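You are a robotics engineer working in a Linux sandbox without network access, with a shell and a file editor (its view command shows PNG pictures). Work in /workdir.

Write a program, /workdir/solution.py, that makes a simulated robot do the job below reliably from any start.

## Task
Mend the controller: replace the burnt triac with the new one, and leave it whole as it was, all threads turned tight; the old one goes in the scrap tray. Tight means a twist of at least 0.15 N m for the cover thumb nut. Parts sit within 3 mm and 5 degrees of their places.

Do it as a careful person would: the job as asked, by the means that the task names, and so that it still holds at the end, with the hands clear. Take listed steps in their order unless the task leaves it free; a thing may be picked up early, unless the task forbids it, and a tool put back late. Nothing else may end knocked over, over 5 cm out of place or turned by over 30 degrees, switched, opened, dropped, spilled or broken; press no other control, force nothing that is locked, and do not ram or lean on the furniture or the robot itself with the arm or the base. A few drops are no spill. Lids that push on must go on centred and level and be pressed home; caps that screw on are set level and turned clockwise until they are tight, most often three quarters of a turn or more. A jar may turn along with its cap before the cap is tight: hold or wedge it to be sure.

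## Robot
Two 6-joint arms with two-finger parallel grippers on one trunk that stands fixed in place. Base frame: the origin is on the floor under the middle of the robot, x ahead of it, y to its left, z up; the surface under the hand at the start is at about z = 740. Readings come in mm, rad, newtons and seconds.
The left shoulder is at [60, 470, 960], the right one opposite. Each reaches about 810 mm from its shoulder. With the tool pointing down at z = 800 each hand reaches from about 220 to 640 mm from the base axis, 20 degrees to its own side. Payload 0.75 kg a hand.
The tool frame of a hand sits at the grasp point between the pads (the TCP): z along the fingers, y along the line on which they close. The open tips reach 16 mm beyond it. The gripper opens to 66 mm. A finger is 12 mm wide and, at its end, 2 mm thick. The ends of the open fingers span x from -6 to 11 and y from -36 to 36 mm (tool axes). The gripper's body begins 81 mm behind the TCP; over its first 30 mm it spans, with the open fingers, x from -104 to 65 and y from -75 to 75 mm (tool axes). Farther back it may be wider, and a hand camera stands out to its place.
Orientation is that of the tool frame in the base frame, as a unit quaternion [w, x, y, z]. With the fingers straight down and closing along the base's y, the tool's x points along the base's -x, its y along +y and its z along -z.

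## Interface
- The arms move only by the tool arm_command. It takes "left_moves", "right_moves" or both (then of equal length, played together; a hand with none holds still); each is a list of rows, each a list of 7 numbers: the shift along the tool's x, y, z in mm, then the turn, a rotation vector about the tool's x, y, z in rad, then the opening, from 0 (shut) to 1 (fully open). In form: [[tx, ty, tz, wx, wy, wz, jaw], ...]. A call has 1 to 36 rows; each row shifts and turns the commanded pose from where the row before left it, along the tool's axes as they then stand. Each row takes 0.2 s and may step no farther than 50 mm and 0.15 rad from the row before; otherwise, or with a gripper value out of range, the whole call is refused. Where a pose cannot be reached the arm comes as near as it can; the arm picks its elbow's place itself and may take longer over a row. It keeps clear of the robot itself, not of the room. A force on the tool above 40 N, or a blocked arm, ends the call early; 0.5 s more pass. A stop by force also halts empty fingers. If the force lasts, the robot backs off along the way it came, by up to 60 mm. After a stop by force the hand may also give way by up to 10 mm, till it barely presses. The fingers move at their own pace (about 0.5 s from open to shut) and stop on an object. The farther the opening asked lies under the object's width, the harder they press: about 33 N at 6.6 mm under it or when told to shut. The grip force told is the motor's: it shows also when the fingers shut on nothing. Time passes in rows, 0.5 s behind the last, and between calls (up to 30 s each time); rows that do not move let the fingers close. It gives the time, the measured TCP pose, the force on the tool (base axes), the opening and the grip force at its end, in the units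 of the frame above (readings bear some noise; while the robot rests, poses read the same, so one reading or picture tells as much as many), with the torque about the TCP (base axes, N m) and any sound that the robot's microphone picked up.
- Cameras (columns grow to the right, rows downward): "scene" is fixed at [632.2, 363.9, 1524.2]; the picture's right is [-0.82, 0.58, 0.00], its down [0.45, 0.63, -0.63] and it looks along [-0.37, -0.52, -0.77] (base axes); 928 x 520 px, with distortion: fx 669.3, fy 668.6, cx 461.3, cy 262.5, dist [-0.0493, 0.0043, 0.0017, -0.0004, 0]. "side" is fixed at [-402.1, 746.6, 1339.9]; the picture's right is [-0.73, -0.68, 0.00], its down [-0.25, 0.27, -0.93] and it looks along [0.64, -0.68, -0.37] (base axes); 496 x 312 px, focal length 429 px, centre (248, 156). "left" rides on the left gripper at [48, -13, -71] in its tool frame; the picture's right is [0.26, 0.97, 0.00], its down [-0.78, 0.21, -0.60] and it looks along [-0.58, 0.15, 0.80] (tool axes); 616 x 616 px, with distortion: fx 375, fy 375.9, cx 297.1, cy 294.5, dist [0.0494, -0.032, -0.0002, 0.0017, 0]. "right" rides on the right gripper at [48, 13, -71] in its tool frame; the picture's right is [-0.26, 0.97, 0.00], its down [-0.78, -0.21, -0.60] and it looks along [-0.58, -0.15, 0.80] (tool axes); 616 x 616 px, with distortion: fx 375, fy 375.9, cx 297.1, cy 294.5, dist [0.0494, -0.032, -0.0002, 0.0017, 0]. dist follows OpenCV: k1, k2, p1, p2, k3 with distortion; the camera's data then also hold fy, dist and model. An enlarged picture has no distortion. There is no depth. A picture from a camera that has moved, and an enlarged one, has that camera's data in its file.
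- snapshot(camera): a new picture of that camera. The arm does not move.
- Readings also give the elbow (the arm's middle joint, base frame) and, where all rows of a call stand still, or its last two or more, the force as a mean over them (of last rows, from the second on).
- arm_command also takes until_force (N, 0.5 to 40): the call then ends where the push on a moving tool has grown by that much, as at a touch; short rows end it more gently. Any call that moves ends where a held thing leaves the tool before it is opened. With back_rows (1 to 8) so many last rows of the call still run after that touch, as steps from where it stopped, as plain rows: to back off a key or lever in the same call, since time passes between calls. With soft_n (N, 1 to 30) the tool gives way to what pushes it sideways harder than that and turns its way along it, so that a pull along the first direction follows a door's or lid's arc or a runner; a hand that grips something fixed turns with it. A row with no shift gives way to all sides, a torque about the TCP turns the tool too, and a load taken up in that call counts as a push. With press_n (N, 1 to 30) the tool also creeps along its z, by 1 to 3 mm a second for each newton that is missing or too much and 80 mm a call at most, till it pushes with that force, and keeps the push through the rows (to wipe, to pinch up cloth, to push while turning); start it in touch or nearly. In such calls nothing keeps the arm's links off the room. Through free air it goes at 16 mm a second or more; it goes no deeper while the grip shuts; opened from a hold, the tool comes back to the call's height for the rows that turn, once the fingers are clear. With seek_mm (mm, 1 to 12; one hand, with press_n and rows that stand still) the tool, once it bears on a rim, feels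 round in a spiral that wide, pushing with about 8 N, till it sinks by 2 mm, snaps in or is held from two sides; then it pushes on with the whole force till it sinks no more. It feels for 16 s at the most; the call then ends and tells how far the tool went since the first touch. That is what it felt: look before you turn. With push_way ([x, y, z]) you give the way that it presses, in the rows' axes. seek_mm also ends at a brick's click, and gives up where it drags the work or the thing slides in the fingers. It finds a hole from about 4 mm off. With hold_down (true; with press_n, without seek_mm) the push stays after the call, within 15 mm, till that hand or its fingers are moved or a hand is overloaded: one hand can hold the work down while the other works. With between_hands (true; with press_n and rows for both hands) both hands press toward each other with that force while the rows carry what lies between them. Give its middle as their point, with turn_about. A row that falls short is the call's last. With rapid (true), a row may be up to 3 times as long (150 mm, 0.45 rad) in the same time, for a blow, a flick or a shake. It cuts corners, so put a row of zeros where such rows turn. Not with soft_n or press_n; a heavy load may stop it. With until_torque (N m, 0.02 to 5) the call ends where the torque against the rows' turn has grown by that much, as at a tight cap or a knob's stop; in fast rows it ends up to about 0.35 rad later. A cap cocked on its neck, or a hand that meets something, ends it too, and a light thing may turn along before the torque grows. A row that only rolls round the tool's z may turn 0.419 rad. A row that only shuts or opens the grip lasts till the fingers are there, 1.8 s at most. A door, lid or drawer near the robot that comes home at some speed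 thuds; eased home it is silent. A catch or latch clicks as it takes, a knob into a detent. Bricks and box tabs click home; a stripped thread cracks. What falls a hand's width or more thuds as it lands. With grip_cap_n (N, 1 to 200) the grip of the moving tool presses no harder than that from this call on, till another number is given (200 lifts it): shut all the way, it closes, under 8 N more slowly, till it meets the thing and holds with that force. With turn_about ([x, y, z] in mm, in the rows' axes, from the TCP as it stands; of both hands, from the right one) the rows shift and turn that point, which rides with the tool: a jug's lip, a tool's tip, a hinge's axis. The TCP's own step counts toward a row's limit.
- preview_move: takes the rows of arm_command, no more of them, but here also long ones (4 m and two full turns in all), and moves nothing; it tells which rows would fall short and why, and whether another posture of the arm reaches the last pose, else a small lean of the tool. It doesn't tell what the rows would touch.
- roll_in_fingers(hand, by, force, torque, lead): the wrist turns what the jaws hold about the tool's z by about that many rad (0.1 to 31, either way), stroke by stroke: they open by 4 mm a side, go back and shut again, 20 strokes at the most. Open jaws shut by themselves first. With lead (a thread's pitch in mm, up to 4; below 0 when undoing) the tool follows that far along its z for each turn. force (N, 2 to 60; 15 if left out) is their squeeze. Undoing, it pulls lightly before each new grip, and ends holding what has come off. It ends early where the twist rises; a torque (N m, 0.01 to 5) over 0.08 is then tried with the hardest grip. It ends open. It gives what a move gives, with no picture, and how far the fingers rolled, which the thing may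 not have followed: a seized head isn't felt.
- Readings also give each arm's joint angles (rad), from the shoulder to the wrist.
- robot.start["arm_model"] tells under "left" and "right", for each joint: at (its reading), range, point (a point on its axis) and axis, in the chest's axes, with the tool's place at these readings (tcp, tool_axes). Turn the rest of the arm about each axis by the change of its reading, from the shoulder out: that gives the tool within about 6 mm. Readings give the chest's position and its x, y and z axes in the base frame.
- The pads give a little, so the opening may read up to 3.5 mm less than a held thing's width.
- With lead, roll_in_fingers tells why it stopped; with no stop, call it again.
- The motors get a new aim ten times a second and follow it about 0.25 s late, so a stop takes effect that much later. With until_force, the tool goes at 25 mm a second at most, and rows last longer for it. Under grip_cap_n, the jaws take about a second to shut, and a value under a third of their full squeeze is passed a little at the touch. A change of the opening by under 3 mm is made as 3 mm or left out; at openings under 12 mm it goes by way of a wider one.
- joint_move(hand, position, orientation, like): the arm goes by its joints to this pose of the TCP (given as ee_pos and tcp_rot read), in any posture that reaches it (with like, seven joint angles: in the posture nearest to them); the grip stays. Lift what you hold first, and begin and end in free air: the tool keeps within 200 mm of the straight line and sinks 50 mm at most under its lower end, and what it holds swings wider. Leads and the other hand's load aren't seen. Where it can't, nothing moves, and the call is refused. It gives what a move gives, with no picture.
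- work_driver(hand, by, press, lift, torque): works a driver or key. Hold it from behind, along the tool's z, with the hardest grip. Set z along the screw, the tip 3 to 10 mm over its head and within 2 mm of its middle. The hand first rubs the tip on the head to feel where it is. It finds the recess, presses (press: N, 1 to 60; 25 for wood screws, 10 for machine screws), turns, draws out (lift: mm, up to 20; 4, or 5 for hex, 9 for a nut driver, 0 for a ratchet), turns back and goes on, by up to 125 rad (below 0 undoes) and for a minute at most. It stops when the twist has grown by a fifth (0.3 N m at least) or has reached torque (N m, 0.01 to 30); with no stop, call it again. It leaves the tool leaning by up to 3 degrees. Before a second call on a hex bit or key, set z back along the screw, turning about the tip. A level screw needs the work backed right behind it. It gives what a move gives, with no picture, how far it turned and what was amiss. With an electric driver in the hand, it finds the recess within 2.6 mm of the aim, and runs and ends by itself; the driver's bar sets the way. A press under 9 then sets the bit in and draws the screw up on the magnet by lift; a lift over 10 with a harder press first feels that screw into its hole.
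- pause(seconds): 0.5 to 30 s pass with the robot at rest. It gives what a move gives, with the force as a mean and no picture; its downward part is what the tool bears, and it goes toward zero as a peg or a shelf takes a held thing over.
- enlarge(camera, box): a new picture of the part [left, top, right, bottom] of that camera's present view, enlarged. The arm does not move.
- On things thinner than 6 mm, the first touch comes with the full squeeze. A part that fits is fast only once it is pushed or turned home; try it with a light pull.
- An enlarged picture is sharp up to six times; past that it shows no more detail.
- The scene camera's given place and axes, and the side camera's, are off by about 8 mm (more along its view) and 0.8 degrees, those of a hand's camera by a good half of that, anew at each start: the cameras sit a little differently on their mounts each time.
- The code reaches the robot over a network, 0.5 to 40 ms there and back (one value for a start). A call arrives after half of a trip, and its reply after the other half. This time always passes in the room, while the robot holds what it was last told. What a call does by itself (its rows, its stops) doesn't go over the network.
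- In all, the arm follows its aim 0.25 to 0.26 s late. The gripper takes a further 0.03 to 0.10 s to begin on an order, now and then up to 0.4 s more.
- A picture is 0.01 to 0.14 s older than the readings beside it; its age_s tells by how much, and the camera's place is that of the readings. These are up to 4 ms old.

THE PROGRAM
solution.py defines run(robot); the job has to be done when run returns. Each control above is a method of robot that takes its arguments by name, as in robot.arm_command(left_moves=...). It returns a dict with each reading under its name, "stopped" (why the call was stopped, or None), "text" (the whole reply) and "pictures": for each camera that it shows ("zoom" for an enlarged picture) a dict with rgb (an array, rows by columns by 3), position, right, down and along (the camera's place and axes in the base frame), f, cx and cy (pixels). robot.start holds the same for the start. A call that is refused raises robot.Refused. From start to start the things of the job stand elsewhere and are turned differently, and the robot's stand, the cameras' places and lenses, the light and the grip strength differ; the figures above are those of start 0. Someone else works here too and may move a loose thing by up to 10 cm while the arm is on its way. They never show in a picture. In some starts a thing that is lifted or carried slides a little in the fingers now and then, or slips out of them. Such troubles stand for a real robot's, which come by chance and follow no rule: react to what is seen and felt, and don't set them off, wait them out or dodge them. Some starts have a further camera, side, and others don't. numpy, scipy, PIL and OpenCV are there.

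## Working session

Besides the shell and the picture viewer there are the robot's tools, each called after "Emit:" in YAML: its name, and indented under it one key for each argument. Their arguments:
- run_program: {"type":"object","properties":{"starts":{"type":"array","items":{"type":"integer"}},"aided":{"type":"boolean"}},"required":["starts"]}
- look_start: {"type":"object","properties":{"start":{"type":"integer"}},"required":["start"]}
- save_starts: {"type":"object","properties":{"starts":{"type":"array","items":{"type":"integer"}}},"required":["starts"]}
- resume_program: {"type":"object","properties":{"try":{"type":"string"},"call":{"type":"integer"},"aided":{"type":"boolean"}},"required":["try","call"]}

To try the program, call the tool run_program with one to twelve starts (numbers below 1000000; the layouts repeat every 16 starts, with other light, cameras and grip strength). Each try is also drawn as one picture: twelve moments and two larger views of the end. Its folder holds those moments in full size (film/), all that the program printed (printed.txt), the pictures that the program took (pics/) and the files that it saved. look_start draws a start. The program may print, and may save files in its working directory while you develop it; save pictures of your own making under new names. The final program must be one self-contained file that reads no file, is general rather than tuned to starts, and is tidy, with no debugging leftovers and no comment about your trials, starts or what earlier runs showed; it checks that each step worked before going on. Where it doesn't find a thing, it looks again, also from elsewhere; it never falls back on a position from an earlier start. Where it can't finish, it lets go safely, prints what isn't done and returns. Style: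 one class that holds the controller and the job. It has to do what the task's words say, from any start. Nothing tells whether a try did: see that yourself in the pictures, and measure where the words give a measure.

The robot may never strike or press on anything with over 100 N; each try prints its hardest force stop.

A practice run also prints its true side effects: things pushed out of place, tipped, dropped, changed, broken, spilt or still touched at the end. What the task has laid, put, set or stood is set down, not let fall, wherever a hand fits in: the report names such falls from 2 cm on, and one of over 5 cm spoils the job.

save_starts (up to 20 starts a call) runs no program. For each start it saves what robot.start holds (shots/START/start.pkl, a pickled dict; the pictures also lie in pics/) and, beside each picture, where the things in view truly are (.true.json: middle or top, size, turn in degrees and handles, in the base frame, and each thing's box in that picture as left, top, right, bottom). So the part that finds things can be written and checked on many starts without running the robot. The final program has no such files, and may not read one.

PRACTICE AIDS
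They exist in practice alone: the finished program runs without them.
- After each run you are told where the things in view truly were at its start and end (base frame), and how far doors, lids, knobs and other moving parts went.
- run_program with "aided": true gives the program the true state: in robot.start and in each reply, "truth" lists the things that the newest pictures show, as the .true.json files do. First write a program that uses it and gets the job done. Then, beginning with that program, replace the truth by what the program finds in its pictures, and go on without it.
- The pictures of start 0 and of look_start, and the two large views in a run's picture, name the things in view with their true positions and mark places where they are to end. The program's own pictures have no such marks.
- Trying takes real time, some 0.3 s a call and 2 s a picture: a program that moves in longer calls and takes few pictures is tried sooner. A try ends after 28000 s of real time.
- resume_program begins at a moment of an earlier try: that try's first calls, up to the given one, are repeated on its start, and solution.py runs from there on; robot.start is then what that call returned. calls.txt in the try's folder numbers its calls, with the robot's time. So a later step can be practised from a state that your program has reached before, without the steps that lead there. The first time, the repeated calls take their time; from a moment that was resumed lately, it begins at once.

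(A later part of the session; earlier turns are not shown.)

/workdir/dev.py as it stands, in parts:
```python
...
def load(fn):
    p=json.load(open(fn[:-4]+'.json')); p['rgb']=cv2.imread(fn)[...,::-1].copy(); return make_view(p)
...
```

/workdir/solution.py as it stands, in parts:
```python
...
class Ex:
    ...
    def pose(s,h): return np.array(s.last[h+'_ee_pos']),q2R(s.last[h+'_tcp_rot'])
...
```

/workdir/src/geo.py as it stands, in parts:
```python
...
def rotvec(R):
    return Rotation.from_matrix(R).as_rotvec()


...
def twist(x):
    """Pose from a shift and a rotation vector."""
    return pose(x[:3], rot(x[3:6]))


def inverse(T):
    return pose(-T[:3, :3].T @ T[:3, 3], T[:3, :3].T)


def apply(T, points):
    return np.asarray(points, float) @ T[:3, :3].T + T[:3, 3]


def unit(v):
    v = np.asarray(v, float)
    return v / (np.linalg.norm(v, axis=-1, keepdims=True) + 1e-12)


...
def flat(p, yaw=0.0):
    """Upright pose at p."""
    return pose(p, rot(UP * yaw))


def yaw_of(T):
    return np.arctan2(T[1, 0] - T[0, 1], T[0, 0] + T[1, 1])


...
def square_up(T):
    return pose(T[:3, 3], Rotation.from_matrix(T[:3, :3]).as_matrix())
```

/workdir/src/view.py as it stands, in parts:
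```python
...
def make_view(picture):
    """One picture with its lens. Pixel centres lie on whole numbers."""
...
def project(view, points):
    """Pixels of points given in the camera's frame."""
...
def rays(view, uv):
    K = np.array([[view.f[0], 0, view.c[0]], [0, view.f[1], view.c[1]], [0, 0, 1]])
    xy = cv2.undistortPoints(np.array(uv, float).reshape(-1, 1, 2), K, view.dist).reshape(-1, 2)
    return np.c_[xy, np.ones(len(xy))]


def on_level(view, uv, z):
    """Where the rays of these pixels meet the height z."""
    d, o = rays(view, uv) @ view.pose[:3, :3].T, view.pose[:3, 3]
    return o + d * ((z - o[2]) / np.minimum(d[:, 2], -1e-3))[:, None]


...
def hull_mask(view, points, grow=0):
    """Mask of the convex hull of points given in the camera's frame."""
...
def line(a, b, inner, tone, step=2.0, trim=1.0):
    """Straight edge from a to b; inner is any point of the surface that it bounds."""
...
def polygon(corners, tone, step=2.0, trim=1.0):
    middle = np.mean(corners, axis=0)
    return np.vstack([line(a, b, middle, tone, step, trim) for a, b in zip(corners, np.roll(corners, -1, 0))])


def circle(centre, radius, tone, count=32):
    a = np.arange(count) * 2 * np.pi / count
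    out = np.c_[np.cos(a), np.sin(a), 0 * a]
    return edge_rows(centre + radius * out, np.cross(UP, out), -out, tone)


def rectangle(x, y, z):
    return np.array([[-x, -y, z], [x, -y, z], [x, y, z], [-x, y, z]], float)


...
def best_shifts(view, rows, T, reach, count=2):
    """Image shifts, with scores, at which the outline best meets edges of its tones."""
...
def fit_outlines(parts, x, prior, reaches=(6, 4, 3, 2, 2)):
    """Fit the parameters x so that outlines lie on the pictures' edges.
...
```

```bash
cd /workdir; cat > src/shapes.py <<'EOF'
# ---------------------------------------------------------------- the things, in mm
# Frames are upright. The controller's: origin on the mat under its middle, x from its
# labelled front to its back, y along it and away from the knob's end.

COVER_TOP = 44.2
COVER_HALF = (29.0, 78.0)
COVER_THICK = 9.5
STUDS = (-66.0, 66.0)
SHAFT = -26.0
NUT_RADIUS, NUT_HEIGHT = 12.0, 13.0
KNOB_RADIUS, KNOB_HEIGHT, KNOB_FOOT = 17.0, 18.6, 46.0
MAT_HALF = (104.8, 274.5)
STRIPS = ((62.0, -114.8), (62.0, -214.6))      # middles, in the mat's frame
STRIP_TOP = 12.0
TIP = 16.0                                     # fingertips, along the tool's z
FULL_OPENING = 66.0


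def finger_corners(side, opening):
    """Front and back of the tip's inner edge, the tip's outer front corner, and two edge directions."""
    def placed(p):
        return np.array(p) * [1, side, 1] + [0, side * opening / 2, 0]
    return (placed([8.57, -0.18, TIP]), placed([-1.3, -0.18, TIP]), placed([8.57, 1.76, TIP]),
            np.array([0.2, 0.434 * side, -1]), np.array([-0.353, 0.097 * side, -1]))


def finger_outline(side, opening):
    front, back, outer, front_way, back_way = finger_corners(side, opening)
    return np.vstack([line(front, back, back + 9 * back_way, DARK, 0.6, 0.8),
                      line(outer, outer + 26 * front_way, back, DARK, 1, 0.8),
                      line(back, back + 26 * back_way, front, DARK, 1, 0.8)])


def finger_hull(side, opening):
    front, back, outer, front_way, back_way = finger_corners(side, opening)
    return np.array([front, back, outer, outer + 72 * front_way, back + 72 * back_way,
                     front + 72 * np.array([0.2, 0.097 * side, -1])])


def mat_outline(eye):
    parts = [polygon(rectangle(*MAT_HALF, 0), GREEN, 5)]
    parts += [polygon(rectangle(29.8, 4.9, STRIP_TOP) + [x, y, 0], BRIGHT, 3, 1.5) for x, y in STRIPS]
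    return np.vstack(parts)


def cover_outline(eye):
    """The cover, in the controller's frame."""
    top = rectangle(*COVER_HALF, COVER_TOP)
    sign = [[-1.9, 8.4, COVER_TOP], [-1.9, 35.5, COVER_TOP], [15.7, 21.95, COVER_TOP]]
    parts = [polygon(top, BRIGHT, 1.8), polygon(sign, YELLOW, 1.0)]
    for a, b in zip(top, np.roll(top, -1, 0)):
        out = unit(np.cross(b - a, UP))
        if unit(eye - (a + b) / 2) @ out > 0.25:
            parts.append(line(a - COVER_THICK * UP, b - COVER_THICK * UP, a, ANY, 3))
    return np.vstack(parts)


def round_outline(eye, radius, top_radius, height, tone):
    """Silhouette of an upright drum with a broken top edge, standing on its origin."""
    towards = unit(eye * [1, 1, 0] + 1e-6)
    distance = np.hypot(*eye[:2])
    limit = radius / max(distance, radius)
    top, foot = circle(height * UP, top_radius, tone, 56), circle(0 * UP, radius, tone, 56)
    parts = [top[-top[:, 6:9] @ towards < limit - 0.1], foot[-foot[:, 6:9] @ towards > limit + 0.1]]
    if limit < 0.8:
        for side in (-1, 1):
            p = radius * (limit * towards + side * np.sqrt(1 - limit ** 2) * np.cross(UP, towards))
            parts.append(line(p, p + height * UP, 0 * UP, tone, 1.5, 2))
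    return np.vstack(parts)


def nut_outline(eye):
    return np.vstack([round_outline(eye, 11.7, 11.5, NUT_HEIGHT, YELLOW),
                      circle(NUT_HEIGHT * UP, 3.85, DARK, 20)])


def knob_outline(eye):
    return round_outline(eye, 16.8, 15.8, KNOB_HEIGHT, DARK)


def moved(shape, T):
    """The shape of a thing that stands at T, as a shape in the outer frame."""
    def outline(eye):
        rows = shape(apply(inverse(T), eye))
        return np.hstack([apply(T, rows[:, :3]), rows[:, 3:6] @ T[:3, :3].T, rows[:, 6:9] @ T[:3, :3].T, rows[:, 9:]])
    return outline


def locate(view, shape, guess, spread, reach=24, turns=(0,), scales=(1,), middle=(0, 0, 0)):
    """Pose of a thing near a guessed one (base frame), how well it fits, and how much of it is in sight.

    spread: how far the guess may be off, along and about the thing's own axes (mm, rad).
    """
    T = inverse(view.pose) @ guess
    spread = np.array(spread, float)
    starts = []
    for turn in turns:
        for scale in scales:
            S = T @ pose(middle) @ flat(0 * UP, turn) @ pose(-np.array(middle))
            S[:3, 3] += (scale - 1) * apply(S, middle)
            starts += [(score, shift, S) for score, shift in best_shifts(view, shape(inverse(S)[:3, 3]), S, reach)]
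    starts.sort(key=lambda s: -s[0])
    best = None
    for score, shift, S in starts[:3]:
        if best and score < 0.75 * starts[0][0]:
            break
        centre = apply(S, middle)
        uv = project(view, centre)
        before, after = unit(rays(view, [uv, uv + shift]))
        S = pose((after - before) * np.linalg.norm(centre)) @ S
        offset = inverse(T) @ S
        x, (seen,) = fit_outlines([(view, shape, lambda x: T @ twist(x))],
                                  np.r_[offset[:3, 3], rotvec(offset[:3, :3])], lambda x: x / spread)
        if best is None or seen[0] * seen[1] > best.fit * best.seen:
            best = SimpleNamespace(pose=guess @ twist(x), fit=seen[0], seen=seen[1])
    return best


def colours(view):
    """Green-over-red, green-over-blue and brightness (all logarithmic), balanced on the mat; and the mat."""
    a, b = view.log[..., 1] - view.log[..., 0], view.log[..., 1] - view.log[..., 2]
    light = view.log[..., 1]
    greenish = cv2.erode(((a > 0.11) & (b > 0.0) & (b < 0.5) & (light > 3.9)).astype(np.uint8), np.ones((5, 5))) > 0
    if greenish.sum() > 300:
        greenish &= a > np.percentile(a[greenish], 85) - 0.12
        a, b = a - np.median(a[greenish]) + 0.3, b - np.median(b[greenish]) + 0.22
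        light = light - np.median(light[greenish])
    else:
        light = light - 4.7
    return a, b, light, (a > 0.17) & (a < 0.5) & (b > 0.08) & (b < 0.38) & (light > -0.9)


def blobs(mask, least=20, clean=3):
    """Pixels (u, v) of each connected patch of a mask, the largest first."""
    mask = cv2.morphologyEx(mask.astype(np.uint8), cv2.MORPH_OPEN, np.ones((clean, clean)))
    count, labels, stats, _ = cv2.connectedComponentsWithStats(mask)
    order = [k for k in np.argsort(-stats[:, 4]) if k and stats[k, 4] >= least]
    return [np.argwhere(labels == k)[:, ::-1].astype(float) for k in order[:12]]


def footprint(points):
    """Middle, short side, long side and the yaw of the short side, of the least box round points."""
    (x, y), (w, h), angle = cv2.minAreaRect(points[:, :2].astype(np.float32))
    return np.array([x, y]), min(w, h), max(w, h), np.radians(angle) + (np.pi / 2 if w > h else 0)


EOF
cat > src/arm.py <<'EOF'
# ---------------------------------------------------------------- arm model

DOWN = np.diag([-1.0, 1.0, -1.0])
WRIST_REACH = 599.0                             # shoulder to wrist, with the elbow still bent
SERVO_BAND = np.array([4.3, 12.5, 5.5, 2.2, 3.0, 6.5]) / 1000      # friction, as joint lag in rad
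SERVO_STIFFNESS = np.array([150.0, 265.0, 227.0, 20.0, 100.0, 10.0])  # N m per rad


def make_arm(side, start):
    model = start['arm_model'][side]
    chest = square_up(pose(start['chest position'], np.array(start['chest axes']).T))
    used = [k for k, (low, high) in enumerate(model['range']) if high > low]
    arm = SimpleNamespace(
        side=side, used=used, zero=np.array(model['at'])[used], limits=np.array(model['range'])[used],
        points=apply(chest, np.array(model['point'])[used]),
        axes=unit(np.array(model['axis'])[used] @ chest[:3, :3].T),
        tool=square_up(chest @ pose(model['tcp'], np.array(model['tool_axes']).T)),
        errors=np.zeros(12), jaw=1.0, synced=False, held=None,
        servo=np.c_[np.zeros(6), SERVO_BAND],
        doubt=np.array([np.diag([0.005, 0.3 * band]) ** 2 for band in SERVO_BAND]))
    take_readings(arm, start)
    arm.aim = arm.read.copy()
    arm.told_mount = inverse(arm.read) @ make_view(start['pictures'][side]).told
    arm.mount = arm.told_mount
    return arm


def take_readings(arm, reply):
    arm.q = np.array(reply[arm.side + '_joint angles'])[arm.used]
    arm.read = pose(reply[arm.side + '_ee_pos'], chain(arm, arm.q)[0][:3, :3])
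    arm.opening = reply[arm.side + '_grip_width']
    arm.force = np.array(reply[arm.side + '_contact_force'])
    arm.moment = np.array(reply[arm.side + '_moment'])


def chain(arm, q):
    """Tool pose, joint axes and points on them, at these joint angles."""
    R, t = np.eye(3), np.zeros(3)
    axes, points = np.empty((6, 3)), np.empty((6, 3))
    for k in range(6):
        axes[k], points[k] = R @ arm.axes[k], R @ arm.points[k] + t
        turn = rot(arm.axes[k] * (q[k] - arm.zero[k]))
        t = t + R @ (arm.points[k] - turn @ arm.points[k])
        R = R @ turn
    return pose(t, R) @ arm.tool, axes, points


def jacobian(arm, q):
    T, axes, points = chain(arm, q)
    return np.vstack([np.cross(axes, T[:3, 3] - points).T, axes.T])


def true_pose(arm, q, errors=None):
    """Where the tool is at these readings, given the joints' offsets and the shoulder's misplacement."""
    errors = arm.errors if errors is None else errors
    return pose(arm.points[1]) @ twist(errors[6:]) @ pose(-arm.points[1]) @ chain(arm, q + errors[:6])[0]


def corrected(arm, read):
    """The true pose that goes with a read pose near the present one."""
    return true_pose(arm, arm.q) @ inverse(chain(arm, arm.q)[0]) @ read


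def pose_gap(A, B):
    """Shift and turn (base axes) from pose A to pose B."""
    return np.r_[B[:3, 3] - A[:3, 3], rotvec(B[:3, :3] @ A[:3, :3].T)]


def solve(arm, T, q):
    """Readings at which the tool is truly at T, or as near as the arm gets."""
    q = np.array(q, float)
    weight = np.array([1, 1, 1, 100, 100, 100.0])
    low, high = arm.limits[:, 0] + 0.03, arm.limits[:, 1] - 0.03
    low[2] = 0.36
    for _ in range(40):
        J = jacobian(arm, q + arm.errors[:6]) * weight[:, None]
        gap = pose_gap(true_pose(arm, q), T) * weight
        step = np.linalg.solve(J.T @ J + 2 * np.eye(6), J.T @ gap)
        stuck = ((q <= low) & (step < 0)) | ((q >= high) & (step > 0))
        if stuck.any():
            J[:, stuck] = 0
            step = np.linalg.solve(J.T @ J + 2 * np.eye(6), J.T @ gap)
        q = np.clip(q + step * min(1, 0.25 / max(np.abs(step).max(), 1e-9)), low, high)
        if np.abs(step).max() < 1e-4:
            break
    return q


def sag(arm, q):
    """How far the joints come to rest beyond their aim, under the arm's own weight."""
    T, _, points = chain(arm, q)
    shoulder, elbow = points[1], points[2]
    hand = 0.75 * points[4] + 0.25 * T[:3, 3]
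    out = unit((points[4] - shoulder) * [1, 1, 0])
    weight = np.array([0, 0.036 * (hand - shoulder) @ out + 0.018 * (elbow - shoulder) @ out,
                       0.044 * (hand - elbow) @ out, 0, -2, 0]) / 1000
    return weight + arm.servo[:, 0]


def learn_servo(arm, lag, ways):
    """Update each joint's resting offset and friction from its lag after a move through free air."""
    for k in np.flatnonzero(np.abs(ways) > 0.99):
        h = np.array([1.0, -ways[k]])
        doubt = arm.doubt[k] + np.diag([0.0008, 0.0002]) ** 2
        gain = doubt @ h / (h @ doubt @ h + 0.003 ** 2)
        arm.servo[k] += gain * np.clip(lag[k], -0.015, 0.015)
        arm.servo[k, 1] = np.clip(arm.servo[k, 1], 0.3 * SERVO_BAND[k], 2.5 * SERVO_BAND[k])
        arm.doubt[k] = doubt - np.outer(gain, h @ doubt)


def within_reach(arm, T, pivot=None, spare=0.0):
    """The pose T, leaned outward about a point as far as it takes for the arm to reach it."""
    pivot = T[:3, 3] if pivot is None else pivot
    shoulder = arm.points[1] + arm.errors[6:9]
    wrist = apply(inverse(arm.tool), arm.points[4])
    axis = unit(np.cross((T[:3, 3] - shoulder) * [1, 1, 0], UP))
    for lean in np.arange(0, 1.0, 0.005):
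        leaned = pose(pivot, rot(axis * lean)) @ pose(-pivot) @ T
        if np.linalg.norm(apply(leaned, wrist) - shoulder) <= WRIST_REACH - spare:
            break
    return leaned


def tool_at(p, yaw=0.0, lean=(0, 0, 0)):
    """Tool pose with the fingers down, turned by yaw, then leaned by a rotation vector."""
    return pose(p, rot(lean) @ rot(UP * yaw) @ DOWN)


EOF
cat > src/job.py <<'EOF'
class Trouble(Exception):
    """A step could not be done."""


class Mender:
    """Replaces the controller's triac."""

    def __init__(self, robot):
        self.robot = robot
        self.left, self.right = (make_arm(side, robot.start) for side in ('left', 'right'))
        self.reply = robot.start
        self.level = 751.0          # height of the mat, until it is measured
        self.box = None             # the controller's pose
        self.mat = None

    # ------------------------------------------------------------ moving

    def call(self, name, **arguments):
        reply = getattr(self.robot, name)(**arguments)
        if 'left_ee_pos' in reply:
            self.reply = reply
            take_readings(self.left, reply)
            take_readings(self.right, reply)
        return reply

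    def tool(self, arm):
        return corrected(arm, arm.read)

    def play(self, arm, aims, jaws=None, **options):
        """Send the arm's aim through these poses. Gives why it was stopped, or None."""
        rows, poses = [], []
        last = arm.aim
        for aim, jaw in zip(aims, jaws or [arm.jaw] * len(aims)):
            step = inverse(last) @ aim
            turn = rotvec(step[:3, :3])
            count = int(max(np.linalg.norm(step[:3, 3]) / 49.5, np.linalg.norm(turn) / 0.148)) + 1
            for k in range(1, count + 1):
                between = last @ pose(step[:3, 3] * k / count, rot(turn * k / count))
                shift = inverse(poses[-1] if poses else arm.aim) @ between
                rows.append([float(v) for v in (*shift[:3, 3], *(turn / count), jaw)])
                poses.append(between)
            last = aim
        for k in range(0, len(rows), 36):
            reply = self.call('arm_command', **{arm.side + '_moves': rows[k:k + 36]}, **options)
            arm.aim, arm.jaw = square_up(poses[k:k + 36][-1]), rows[k:k + 36][-1][6]
            if reply['stopped']:
                self.lose_aim(arm)
                return reply['stopped']
        return None

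    def lose_aim(self, arm):
        """The robot has changed the arm's aim by itself: estimate it from the readings."""
        arm.aim, arm.synced = chain(arm, arm.q - sag(arm, arm.q))[0], False

    def sync(self, arm):
        """Set the arm's aim to a known pose close to where the arm is. Only in free air."""
        if not arm.synced:
            aim = chain(arm, arm.q - sag(arm, arm.q))[0]
            x, y, z, w = Rotation.from_matrix(aim[:3, :3]).as_quat()
            self.call('joint_move', hand=arm.side, position=[float(v) for v in aim[:3, 3]],
                      orientation=[float(v) for v in (w, x, y, z)])
            arm.aim, arm.synced = aim, True

    def aim_for(self, arm, q, ways, push=None):
        """The aim that holds the joints at q, moving these ways against friction and pushing with a force (N)."""
        q_aim = q - sag(arm, q) + arm.servo[:, 1] * ways
        if push is not None:
            q_aim = q_aim + jacobian(arm, q)[:3].T @ push / 1000 / SERVO_STIFFNESS
        return chain(arm, q_aim)[0]

    def move(self, arm, *goals, step=35.0, turn=0.125, opening=None, free=True, **options):
        """Take the tool along straight lines through true poses, with sag and friction allowed for."""
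        if opening is not None:
            arm.jaw = float(np.clip(opening / FULL_OPENING, 0, 1))
        q, last, ways, aims = arm.q, self.tool(arm), np.zeros(6), []
        for goal in goals:
            gap = pose_gap(last, goal)
            count = int(max(np.linalg.norm(gap[:3]) / step, np.linalg.norm(gap[3:]) / turn)) + 1
            for k in range(1, count + 1):
                T = pose(last[:3, 3] + gap[:3] * k / count, rot(gap[3:] * k / count) @ last[:3, :3])
                before, q = q, solve(arm, within_reach(arm, T, spare=-2), q)
                ways = np.clip(ways + (q - before) / 0.002, -1, 1)
                aims.append(self.aim_for(arm, q, ways))
            last = goal
        stopped = self.play(arm, aims, **options)
        if free and not stopped:
            learn_servo(arm, arm.q - q, ways)
        return stopped

    def grip(self, arm, opening, **options):
        arm.jaw = float(np.clip(opening / FULL_OPENING, 0, 1))
        self.play(arm, [arm.aim], **options)

    # ------------------------------------------------------------ looking

    def look(self, arm, around=None, width=None):
        """A picture from the hand, enlarged about a point of the base frame if one is given."""
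        if around is None:
            view = arm.lens = make_view(self.call('snapshot', camera=arm.side)['pictures'][arm.side])
        else:
            point = apply(inverse(self.tool(arm) @ arm.mount), around)
            half = np.clip(0.5 * width / point[2] * arm.lens.f[0], 55, arm.lens.size.min() / 2)
            middle = np.clip(project(arm.lens, point), half, arm.lens.size - half)
            box = [int(v) for v in (*(middle - half), *(middle + half))]
            view = make_view(self.call('enlarge', camera=arm.side, box=box)['pictures']['zoom'])
        view.tool = corrected(arm, view.told @ inverse(arm.told_mount))
        view.pose = view.tool @ arm.mount
        view.opening = arm.opening
        self.hide_fingers(arm, view)
        return view

    def hide_fingers(self, arm, view):
        view.hidden = sum(hull_mask(view, apply(inverse(arm.mount), finger_hull(side, view.opening)), 5)
                          for side in (-1, 1))

    def calibrate_camera(self, arm):
        """Find how the camera sits on the hand, from the fingertips at two openings."""
        views = []
        for opening in (40, FULL_OPENING):
            self.grip(arm, opening)
            views.append(self.look(arm, apply(self.tool(arm), [4, 0, TIP]), 105))
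            views[-1].hidden = 0 * views[-1].hidden
        fingers = [(view, finger_outline(side, view.opening)) for view in views for side in (-1, 1)]
        mount = arm.told_mount
        for reach in (90, 30):
            tips = [(view, rows[8, :3], project(view, apply(inverse(mount), rows[8, :3]))
                     + best_shifts(view, rows, inverse(mount), reach)[0][1]) for view, rows in fingers]
            shift = least_squares(lambda x: np.concatenate([
                project(view, apply(inverse(pose(x) @ mount), tip)) - uv for view, tip, uv in tips]),
                np.zeros(3), loss='soft_l1', f_scale=3).x
            mount = pose(shift) @ mount

        def seat(x):
            return pose(arm.told_mount[:3, 3] + x[:3], rot(x[3:]) @ arm.told_mount[:3, :3])

        parts = [(view, lambda eye, rows=rows: rows, lambda x: inverse(seat(x))) for view, rows in fingers]
        x, seen = fit_outlines(parts, np.r_[mount[:3, 3] - arm.told_mount[:3, 3], 0, 0, 0],
                               lambda x: x / [2, 2, 2, 0.003, 0.003, 0.003], (12, 8, 5, 3, 2, 2))
        log('camera', arm.side, x[:3], x[3:] * 1000, np.array(seen)[:, 0])
        if min(fit for fit, _ in seen) < 0.5:
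            return False
        arm.mount = seat(x)
        return True

    def spot_controller(self, view):
        """Poses of the closed controller and of the mat in a wide view, or None."""
        a, b, light, green = colours(view)
        patches = blobs(green & (view.hidden == 0), 400)
        if not patches:
            return None
        hull = np.zeros_like(view.hidden)
        cv2.fillConvexPoly(hull, cv2.convexHull(np.vstack(patches[:3]).astype(np.int32)), 1)
        hull = cv2.dilate(hull, np.ones((25, 25)))
        best = None
        for patch in blobs((hull > 0) & (a > -0.16) & (a < 0.1) & (b < 0.36) & (light > 0.2), 200)[:4]:
            middle, short, long, yaw = footprint(on_level(view, patch, self.level + COVER_TOP))
            if not (35 < short < 110 and 100 < long < 210):
                continue
            for heading in (yaw, yaw + np.pi):
                found = locate(view, closed_outline, flat([*middle, self.level], heading), [30, 30, 30, .04, .04, .1],
                               24, (-0.06, 0, 0.06), (0.94, 1, 1.06), COVER_TOP * UP)
                log('cover', found.fit, found.seen, found.pose[:3, 3], yaw_of(found.pose))
                if found.seen > 0.7 and found.fit > 0.5 and (best is None or found.fit > best.fit):
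                    best = found
        return best and best.pose

    def see_workplace(self, view, rough):
        """Fit the closed controller and the mat together. Gives the controller's pose as this view has it."""
        found = locate(view, closed_outline, self.box, [12, 12, 12, .03, .03, .05], 50 if rough else 24,
                       (-0.05, 0, 0.05) if rough else (0,), (0.95, 1, 1.05) if rough else (1,), COVER_TOP * UP)
        if found.fit < 0.5 or found.seen < 0.5:
            return None
        T = inverse(view.pose) @ found.pose
        mat = inverse(self.box) @ self.mat
        parts = [(view, closed_outline, lambda x: T @ twist(x)),
                 (view, mat_outline, lambda x: T @ twist(x) @ mat @ flat([x[6], x[7], 0], x[8]))]
        x, seen = fit_outlines(parts, np.zeros(9), lambda x: x / [9, 9, 9, .05, .05, .05, .3, .3, .002],
                               (10, 6, 4, 3, 2, 2))
        log('workplace', np.ravel(seen), x[6:])
        return found.pose @ twist(x) if seen[0][0] > 0.5 else None

    def calibrate_arm(self, arm, stations, fix_box):
        """Look at the controller from several poses, and fit the arm's reading errors to what is seen."""
        sightings = []
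        for k, (offset, distance, yaw, lean) in enumerate(stations):
            T = tool_at(apply(self.box, np.add(offset, COVER_TOP * UP)), yaw + yaw_of(self.box), lean)
            self.move(arm, within_reach(arm, T @ pose(-distance * UP), spare=15))
            view = self.look(arm)
            box = self.see_workplace(view, len(sightings) < 2)
            if box is None:
                continue
            read = view.told @ inverse(arm.told_mount)
            sightings.append((arm.q, inverse(chain(arm, arm.q)[0]) @ read, inverse(box) @ view.tool))
            start = self.box

            def box_at(x):
                return start if fix_box else flat(start[:3, 3] + x[12:15], yaw_of(start) + x[15])

            def residuals(x):
                gaps = [pose_gap(true_pose(arm, q, x[:12]) @ rest, box_at(x) @ tool) for q, rest, tool in sightings]
                spread = np.r_[.012, .015, .015, .035, .025, .025, 6, 6, 6, .008, .008, .004, 50, 50, 30, .1]
                return np.r_[(np.array(gaps) / [.7, .7, .7, .005, .005, .006]).ravel(), x / spread]

            fit = least_squares(residuals, np.r_[arm.errors, np.zeros(4)], method='lm')
            arm.errors, box = fit.x[:12], box_at(fit.x)
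            self.mat, self.box, self.level = box @ inverse(self.box) @ self.mat, box, box[2, 3]
        log('arm', arm.side, len(sightings), arm.errors * [*[1000] * 6, 1, 1, 1, 1000, 1000, 1000],
            'rms', fit.fun[:-16].reshape(-1, 6).std(0), 'box', self.box[:3, 3], yaw_of(self.box))
        if len(sightings) < 4:
            raise Trouble('the %s camera does not find the controller' % arm.side)

    def survey(self):
        right, left = self.right, self.left
        for arm, sign in ((left, 1), (right, -1)):
            self.sync(arm)
            self.move(arm, tool_at([330, 200 if sign > 0 else -90, 1000]))
            if not self.calibrate_camera(arm):
                raise Trouble('camera')
        view = self.look(right)
        self.box = self.spot_controller(view)
        self.box = flat([*self.box[:2, 3], self.level], yaw_of(self.box))
        self.mat = self.box @ pose([-44.8, 0, 0])
        self.calibrate_arm(right, [((-20, -10, 0), 190, 0, (0, 0, 0)), ((-30, -60, 0), 130, -0.9, (0, 0, 0)),
                                   ((-10, 20, 0), 90, 0, (0.1, -0.1, 0)), ((-70, -40, 0), 120, 0.2, (0, -0.4, 0)),
                                   ((-40, 0, 0), 120, 1.2, (0.35, 0, 0)), ((0, -30, 0), 90, 1.5, (0, 0, 0)),
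                                   ((-40, -70, 0), 130, 0.5, (-0.15, 0.1, 0))], False)
        self.move(right, tool_at([330, -260, 1000]))
        self.calibrate_arm(left, [((-30, 30, 0), 190, 0, (-0.2, -0.1, 0)), ((-70, 60, 0), 130, -0.6, (0, 0, 0)),
                                  ((-10, 40, 0), 110, 0.2, (-0.6, 0, 0)), ((-30, 30, 0), 110, -1.3, (-0.5, -0.2, 0)),
                                  ((-60, 30, 0), 120, -0.2, (-0.1, -0.4, 0))], True)
        self.move(left, tool_at([330, 230, 1000]))
EOF
python3 - <<'EOF'
s=open('/workdir/src/shapes.py').read()
s=s.replace('''def locate(view''','''def closed_outline(eye):
    """The controller with its cover, nuts and knob."""
    parts = [cover_outline(eye), moved(knob_outline, pose([0, SHAFT, KNOB_FOOT]))(eye)[::2]]
    return np.vstack(parts + [moved(nut_outline, pose([0, y, COVER_TOP]))(eye)[::3] for y in STUDS])


def locate(view''')
open('/workdir/src/shapes.py','w').write(s)
EOF
cat > src/head.py <<'EOF'
"""Replace the burnt triac of the controller and put the controller together again."""
from types import SimpleNamespace

import cv2
import numpy as np
from scipy.optimize import least_squares
from scipy.spatial.transform import Rotation


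EOF
cat > src/devtail.py <<'EOF'


import pickle, base64, traceback, copy, time as _time
np.set_printoptions(precision=2, suppress=True, linewidth=200)
NCALL = [0]
def log(*a):
    print('[%d]' % NCALL[0], *[('%.3f' % x if isinstance(x, float) else x) for x in a], flush=True)
_call = Mender.call
def _counted(self, name, **kw):
    NCALL[0] += 1
    try:
        r = _call(self, name, **kw)
    except self.robot.Refused:
        NCALL[0] -= 1; raise
    for t in r.get('truth') or []:
        TRUTH.setdefault(t['name'], []).append(t)
    return r
TRUTH = {}
Mender.call = _counted
_look = Mender.look
def _logged_look(self, arm, *a, **k):
    v = _look(self, arm, *a, **k)
    NV[0] += 1
    pickle.dump(dict(n=NCALL[0], side=arm.side, pose=v.pose, tool=v.tool, told=v.told, mount=arm.mount, opening=v.opening, box=self.box, mat=self.mat, level=self.level), open('views.pkl', 'ab'))
    return v
NV = [0]
Mender.look = _logged_look
def checkpoint(m, name):
    d = {k: v for k, v in m.__dict__.items() if k not in ('robot', 'reply')}
    for s in ('left', 'right'):
        d[s] = copy.copy(d[s]); L = d[s].lens; d[s].lens = SimpleNamespace(f=L.f, c=L.c, dist=L.dist, size=L.size)
    pickle.dump((NCALL[0], d), open('ck_%s.pkl' % name, 'wb')); log('CHECKPOINT', name, 't', m.reply['time_s'])
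def restore(robot, blob):
    m = Mender.__new__(Mender); NCALL[0], d = pickle.loads(base64.b64decode(blob)); m.__dict__.update(d); m.robot = robot; m.reply = robot.start
    return m
def show(m, arm, tag=''):
    T = m.tool(arm)
    log(tag, arm.side[0], 'p', T[:3, 3], 'rot', np.degrees(rotvec(T[:3, :3] @ DOWN)), 'F', arm.force, 'M', arm.moment, 'w', arm.opening, m.reply.get(arm.side + '_grip_force'), m.reply['stopped'] or '', m.reply.get('sound', ''))
EOF
cat > build.py <<'EOF'
import sys,base64,pickle
# build.py script.py [checkpoint.pkl]
s=''.join(open(f'src/{f}.py').read() for f in('head','geo','view','shapes','arm','job','devtail'))
if len(sys.argv)>2:
    b=open(sys.argv[2],'rb').read();s+='BLOB = %r\n'%base64.b64encode(b);print('resume at call',pickle.loads(b)[0])
open('solution.py','w').write(s+open(sys.argv[1]).read())
EOF
python3 - <<'EOF'
s=open('/workdir/src/arm.py').read()
s=s.replace("""    arm.told_mount = inverse(arm.read) @ make_view(start['pictures'][side]).told
""","""    arm.lens = make_view(start['pictures'][side])
    arm.told_mount = inverse(arm.read) @ arm.lens.told
""")
open('/workdir/src/arm.py','w').write(s)
t=open('/workdir/dev.py').read()+'''def log(*a): print(*[('%.3f' % x if isinstance(x, float) else x) for x in a])
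def views(run):
    """pictures of a dev run with the poses that the program gave them: {call: view}"""
    meta=[];f=open(run+'/views.pkl','rb')
    while True:
        try: meta.append(pickle.load(f))
        except EOFError: break
    fs=[x for x in sorted(glob.glob(run+'/pics/*.json'),key=lambda x:int(x.split('/')[-1].split('_')[0])) if 'true' not in x and '/000_' not in x]
    js=[(x,np.array(json.load(open(x))['position']),json.load(open(x))['f']) for x in fs];out={};k=0
    for m in meta:
        while k<len(js) and abs(js[k][1]-m['told'][:3,3]).max()>0.01:k+=1
        if k==len(js):break
        m['file']=js[k][0][:-5]+'.png';k+=1;out[m['n']]=m
    return out
def getview(m):
    v=load(m['file']);v.pose=m['pose'];v.tool=m['tool'];v.opening=m['opening'];v.meta=m
    Mender.hide_fingers(None,SimpleNamespace(mount=m['mount']),v);return v
'''
open('/workdir/dev.py','w').write(t)
EOF
cat > e5.py <<'EOF'
def run(robot):
    m = Mender(robot)
    m.survey()
    log(m.right.servo.T * 1000, m.left.servo.T * 1000)
    checkpoint(m, 'survey')
EOF
python3 build.py e5.py
```

```text
(no output)
```

Emit:
run_program:
  starts: [0]

```text
start 0: the program ran to its end; ended at 38 s after 39 calls; force stops 0; side effects: none; picture: runs/008_start0/film.png
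truly, at the start (base frame, mm): cream cover middle [444.0, -97.0, 790.0], turned -90.0 degrees; triac middle [312.0, 59.0, 759.0], turned 140.0 degrees; cover thumb nut middle [444.0, -31.0, 801.0], turned -90.0 degrees; cover thumb nut middle [444.0, -163.0, 801.0], turned -90.0 degrees; black controller knob middle [444.0, -123.0, 807.0], turned -90.0 degrees; scrap tray top [412.0, 108.0, 755.0], turned -8.0 degrees; scrap tray middle [412.0, 108.0, 760.0], turned -8.0 degrees; controller housing middle [444.0, -97.0, 781.0], turned -90.0 degrees; green project board middle [399.0, -97.0, 751.0], turned -90.0 degrees; controller leaflet middle [648.0, -118.0, 873.0], turned -90.0 degrees
truly, at the end (base frame, mm): cream cover middle [444.0, -97.0, 790.0], turned -90.0 degrees; triac middle [312.0, 59.0, 759.0], turned 140.0 degrees; cover thumb nut middle [444.0, -31.0, 801.0], turned -90.0 degrees; cover thumb nut middle [444.0, -163.0, 801.0], turned -90.0 degrees; black controller knob middle [444.0, -123.0, 807.0], turned -90.0 degrees; scrap tray top [412.0, 108.0, 755.0], turned -8.0 degrees; scrap tray middle [412.0, 108.0, 760.0], turned -8.0 degrees; green project board middle [399.0, -97.0, 751.0], turned -90.0 degrees; controller housing middle [444.0, -97.0, 781.0], turned -90.0 degrees; controller leaflet middle [648.0, -118.0, 873.0], turned -90.0 degrees; blue t-shirt middle [603.0, 434.0, 786.0], its own corners (two of the hem, then the upper outer ends) [[561.0, 336.0, 742.0], [579.0, 368.0, 741.0], [642.0, 337.0, 770.0], [629.0, 338.0, 744.0]], the middle of its top edge [624.0, 493.0, 819.0], 12% lying open
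[6] camera left [-5.05 -0.93  3.79] [ 3.69  3.47 -3.09] [1.   0.99 1.   0.98]
[12] camera right [-2.8   2.06 -0.64] [0.22 0.36 3.4 ] [1.   0.96 1.   1.  ]
[13] cover 0.903 0.989 [436.7  -96.25 745.77] 0.013
[13] cover 0.674 0.985 [436.65 -96.28 745.82] -3.130
[15] workplace [0.9  1.   1.   0.49] [-0.2   0.08 -0.  ]
[19] workplace [0.87 0.89 1.   0.2 ] [-0.24  0.06  0.  ]
[21] workplace [0.84 0.77 0.76 0.39] [-0.13  0.07 -0.  ]
[23] workplace [0.88 1.   0.85 0.32] [-0.24  0.01  0.  ]
[25] workplace [0.89 0.96 0.88 0.31] [-0.19  0.02  0.  ]
[27] workplace [0.93 0.63 1.   0.4 ] [-0.13  0.09 -0.  ]
[27] arm right 6 [  0.09  -3.71 -28.71 -22.04  10.34  26.06  -0.01  -0.     0.02  -7.59   6.66   0.01] rms [2.08 1.7  0.85 0.89 1.32 0.97] box [450.72 -98.85 755.03] -0.009
[30] workplace [0.91 1.   1.   0.49] [-0.08 -0.05  0.  ]
[32] workplace [0.88 0.93 0.52 0.25] [ 0.01 -0.03  0.  ]
[34] workplace [0.87 0.94 0.77 0.37] [0.01 0.07 0.  ]
[36] workplace [0.88 1.   0.6  0.55] [-0.02 -0.   -0.  ]
[38] workplace [0.86 0.79 0.52 0.18] [-0.12  0.02  0.  ]
[38] arm left 5 [  3.01 -12.65  -5.87  -4.8   13.53 -17.02   7.54  -1.45  -3.11   3.41   1.57  -0.33] rms [0.69 1.38 0.62 1.18 0.89 1.81] box [450.72 -98.85 755.03] -0.009
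[39] [[-1.07  0.35 -3.41  1.87 -0.83 -1.05]
 [ 3.65 13.43  9.71  2.81  3.04  6.93]] [[-0.45 -2.69 -3.54 -1.82  4.72  2.63]
 [ 3.85 15.15 10.61  3.02  4.13  4.9 ]]
[39] CHECKPOINT survey t 38.500
```

```bash
cd /workdir && ls && wc -l src/*.py && cat build.py
```

```text
a1.py
a10.py
a11.py
a2.py
a3.py
a4.py
a5.py
a6.py
a7.py
a8.py
a9.py
ba.py
build.py
dev.py
e1.py
e2.py
e3.py
e4.py
e5.py
kin.py
lib0.py
mont.py
pics
runs
shots
solution.py
src
start0
view
vis0.py
vis1.py
  129 src/arm.py
   38 src/devtail.py
   59 src/geo.py
    9 src/head.py
  231 src/job.py
  152 src/shapes.py
  203 src/view.py
  821 total
import sys,base64,pickle
# build.py script.py [checkpoint.pkl]
s=''.join(open(f'src/{f}.py').read() for f in('head','geo','view','shapes','arm','job','devtail'))
if len(sys.argv)>2:
    b=open(sys.argv[2],'rb').read();s+='BLOB = %r\n'%base64.b64encode(b);print('resume at call',pickle.loads(b)[0])
open('solution.py','w').write(s+open(sys.argv[1]).read())
```

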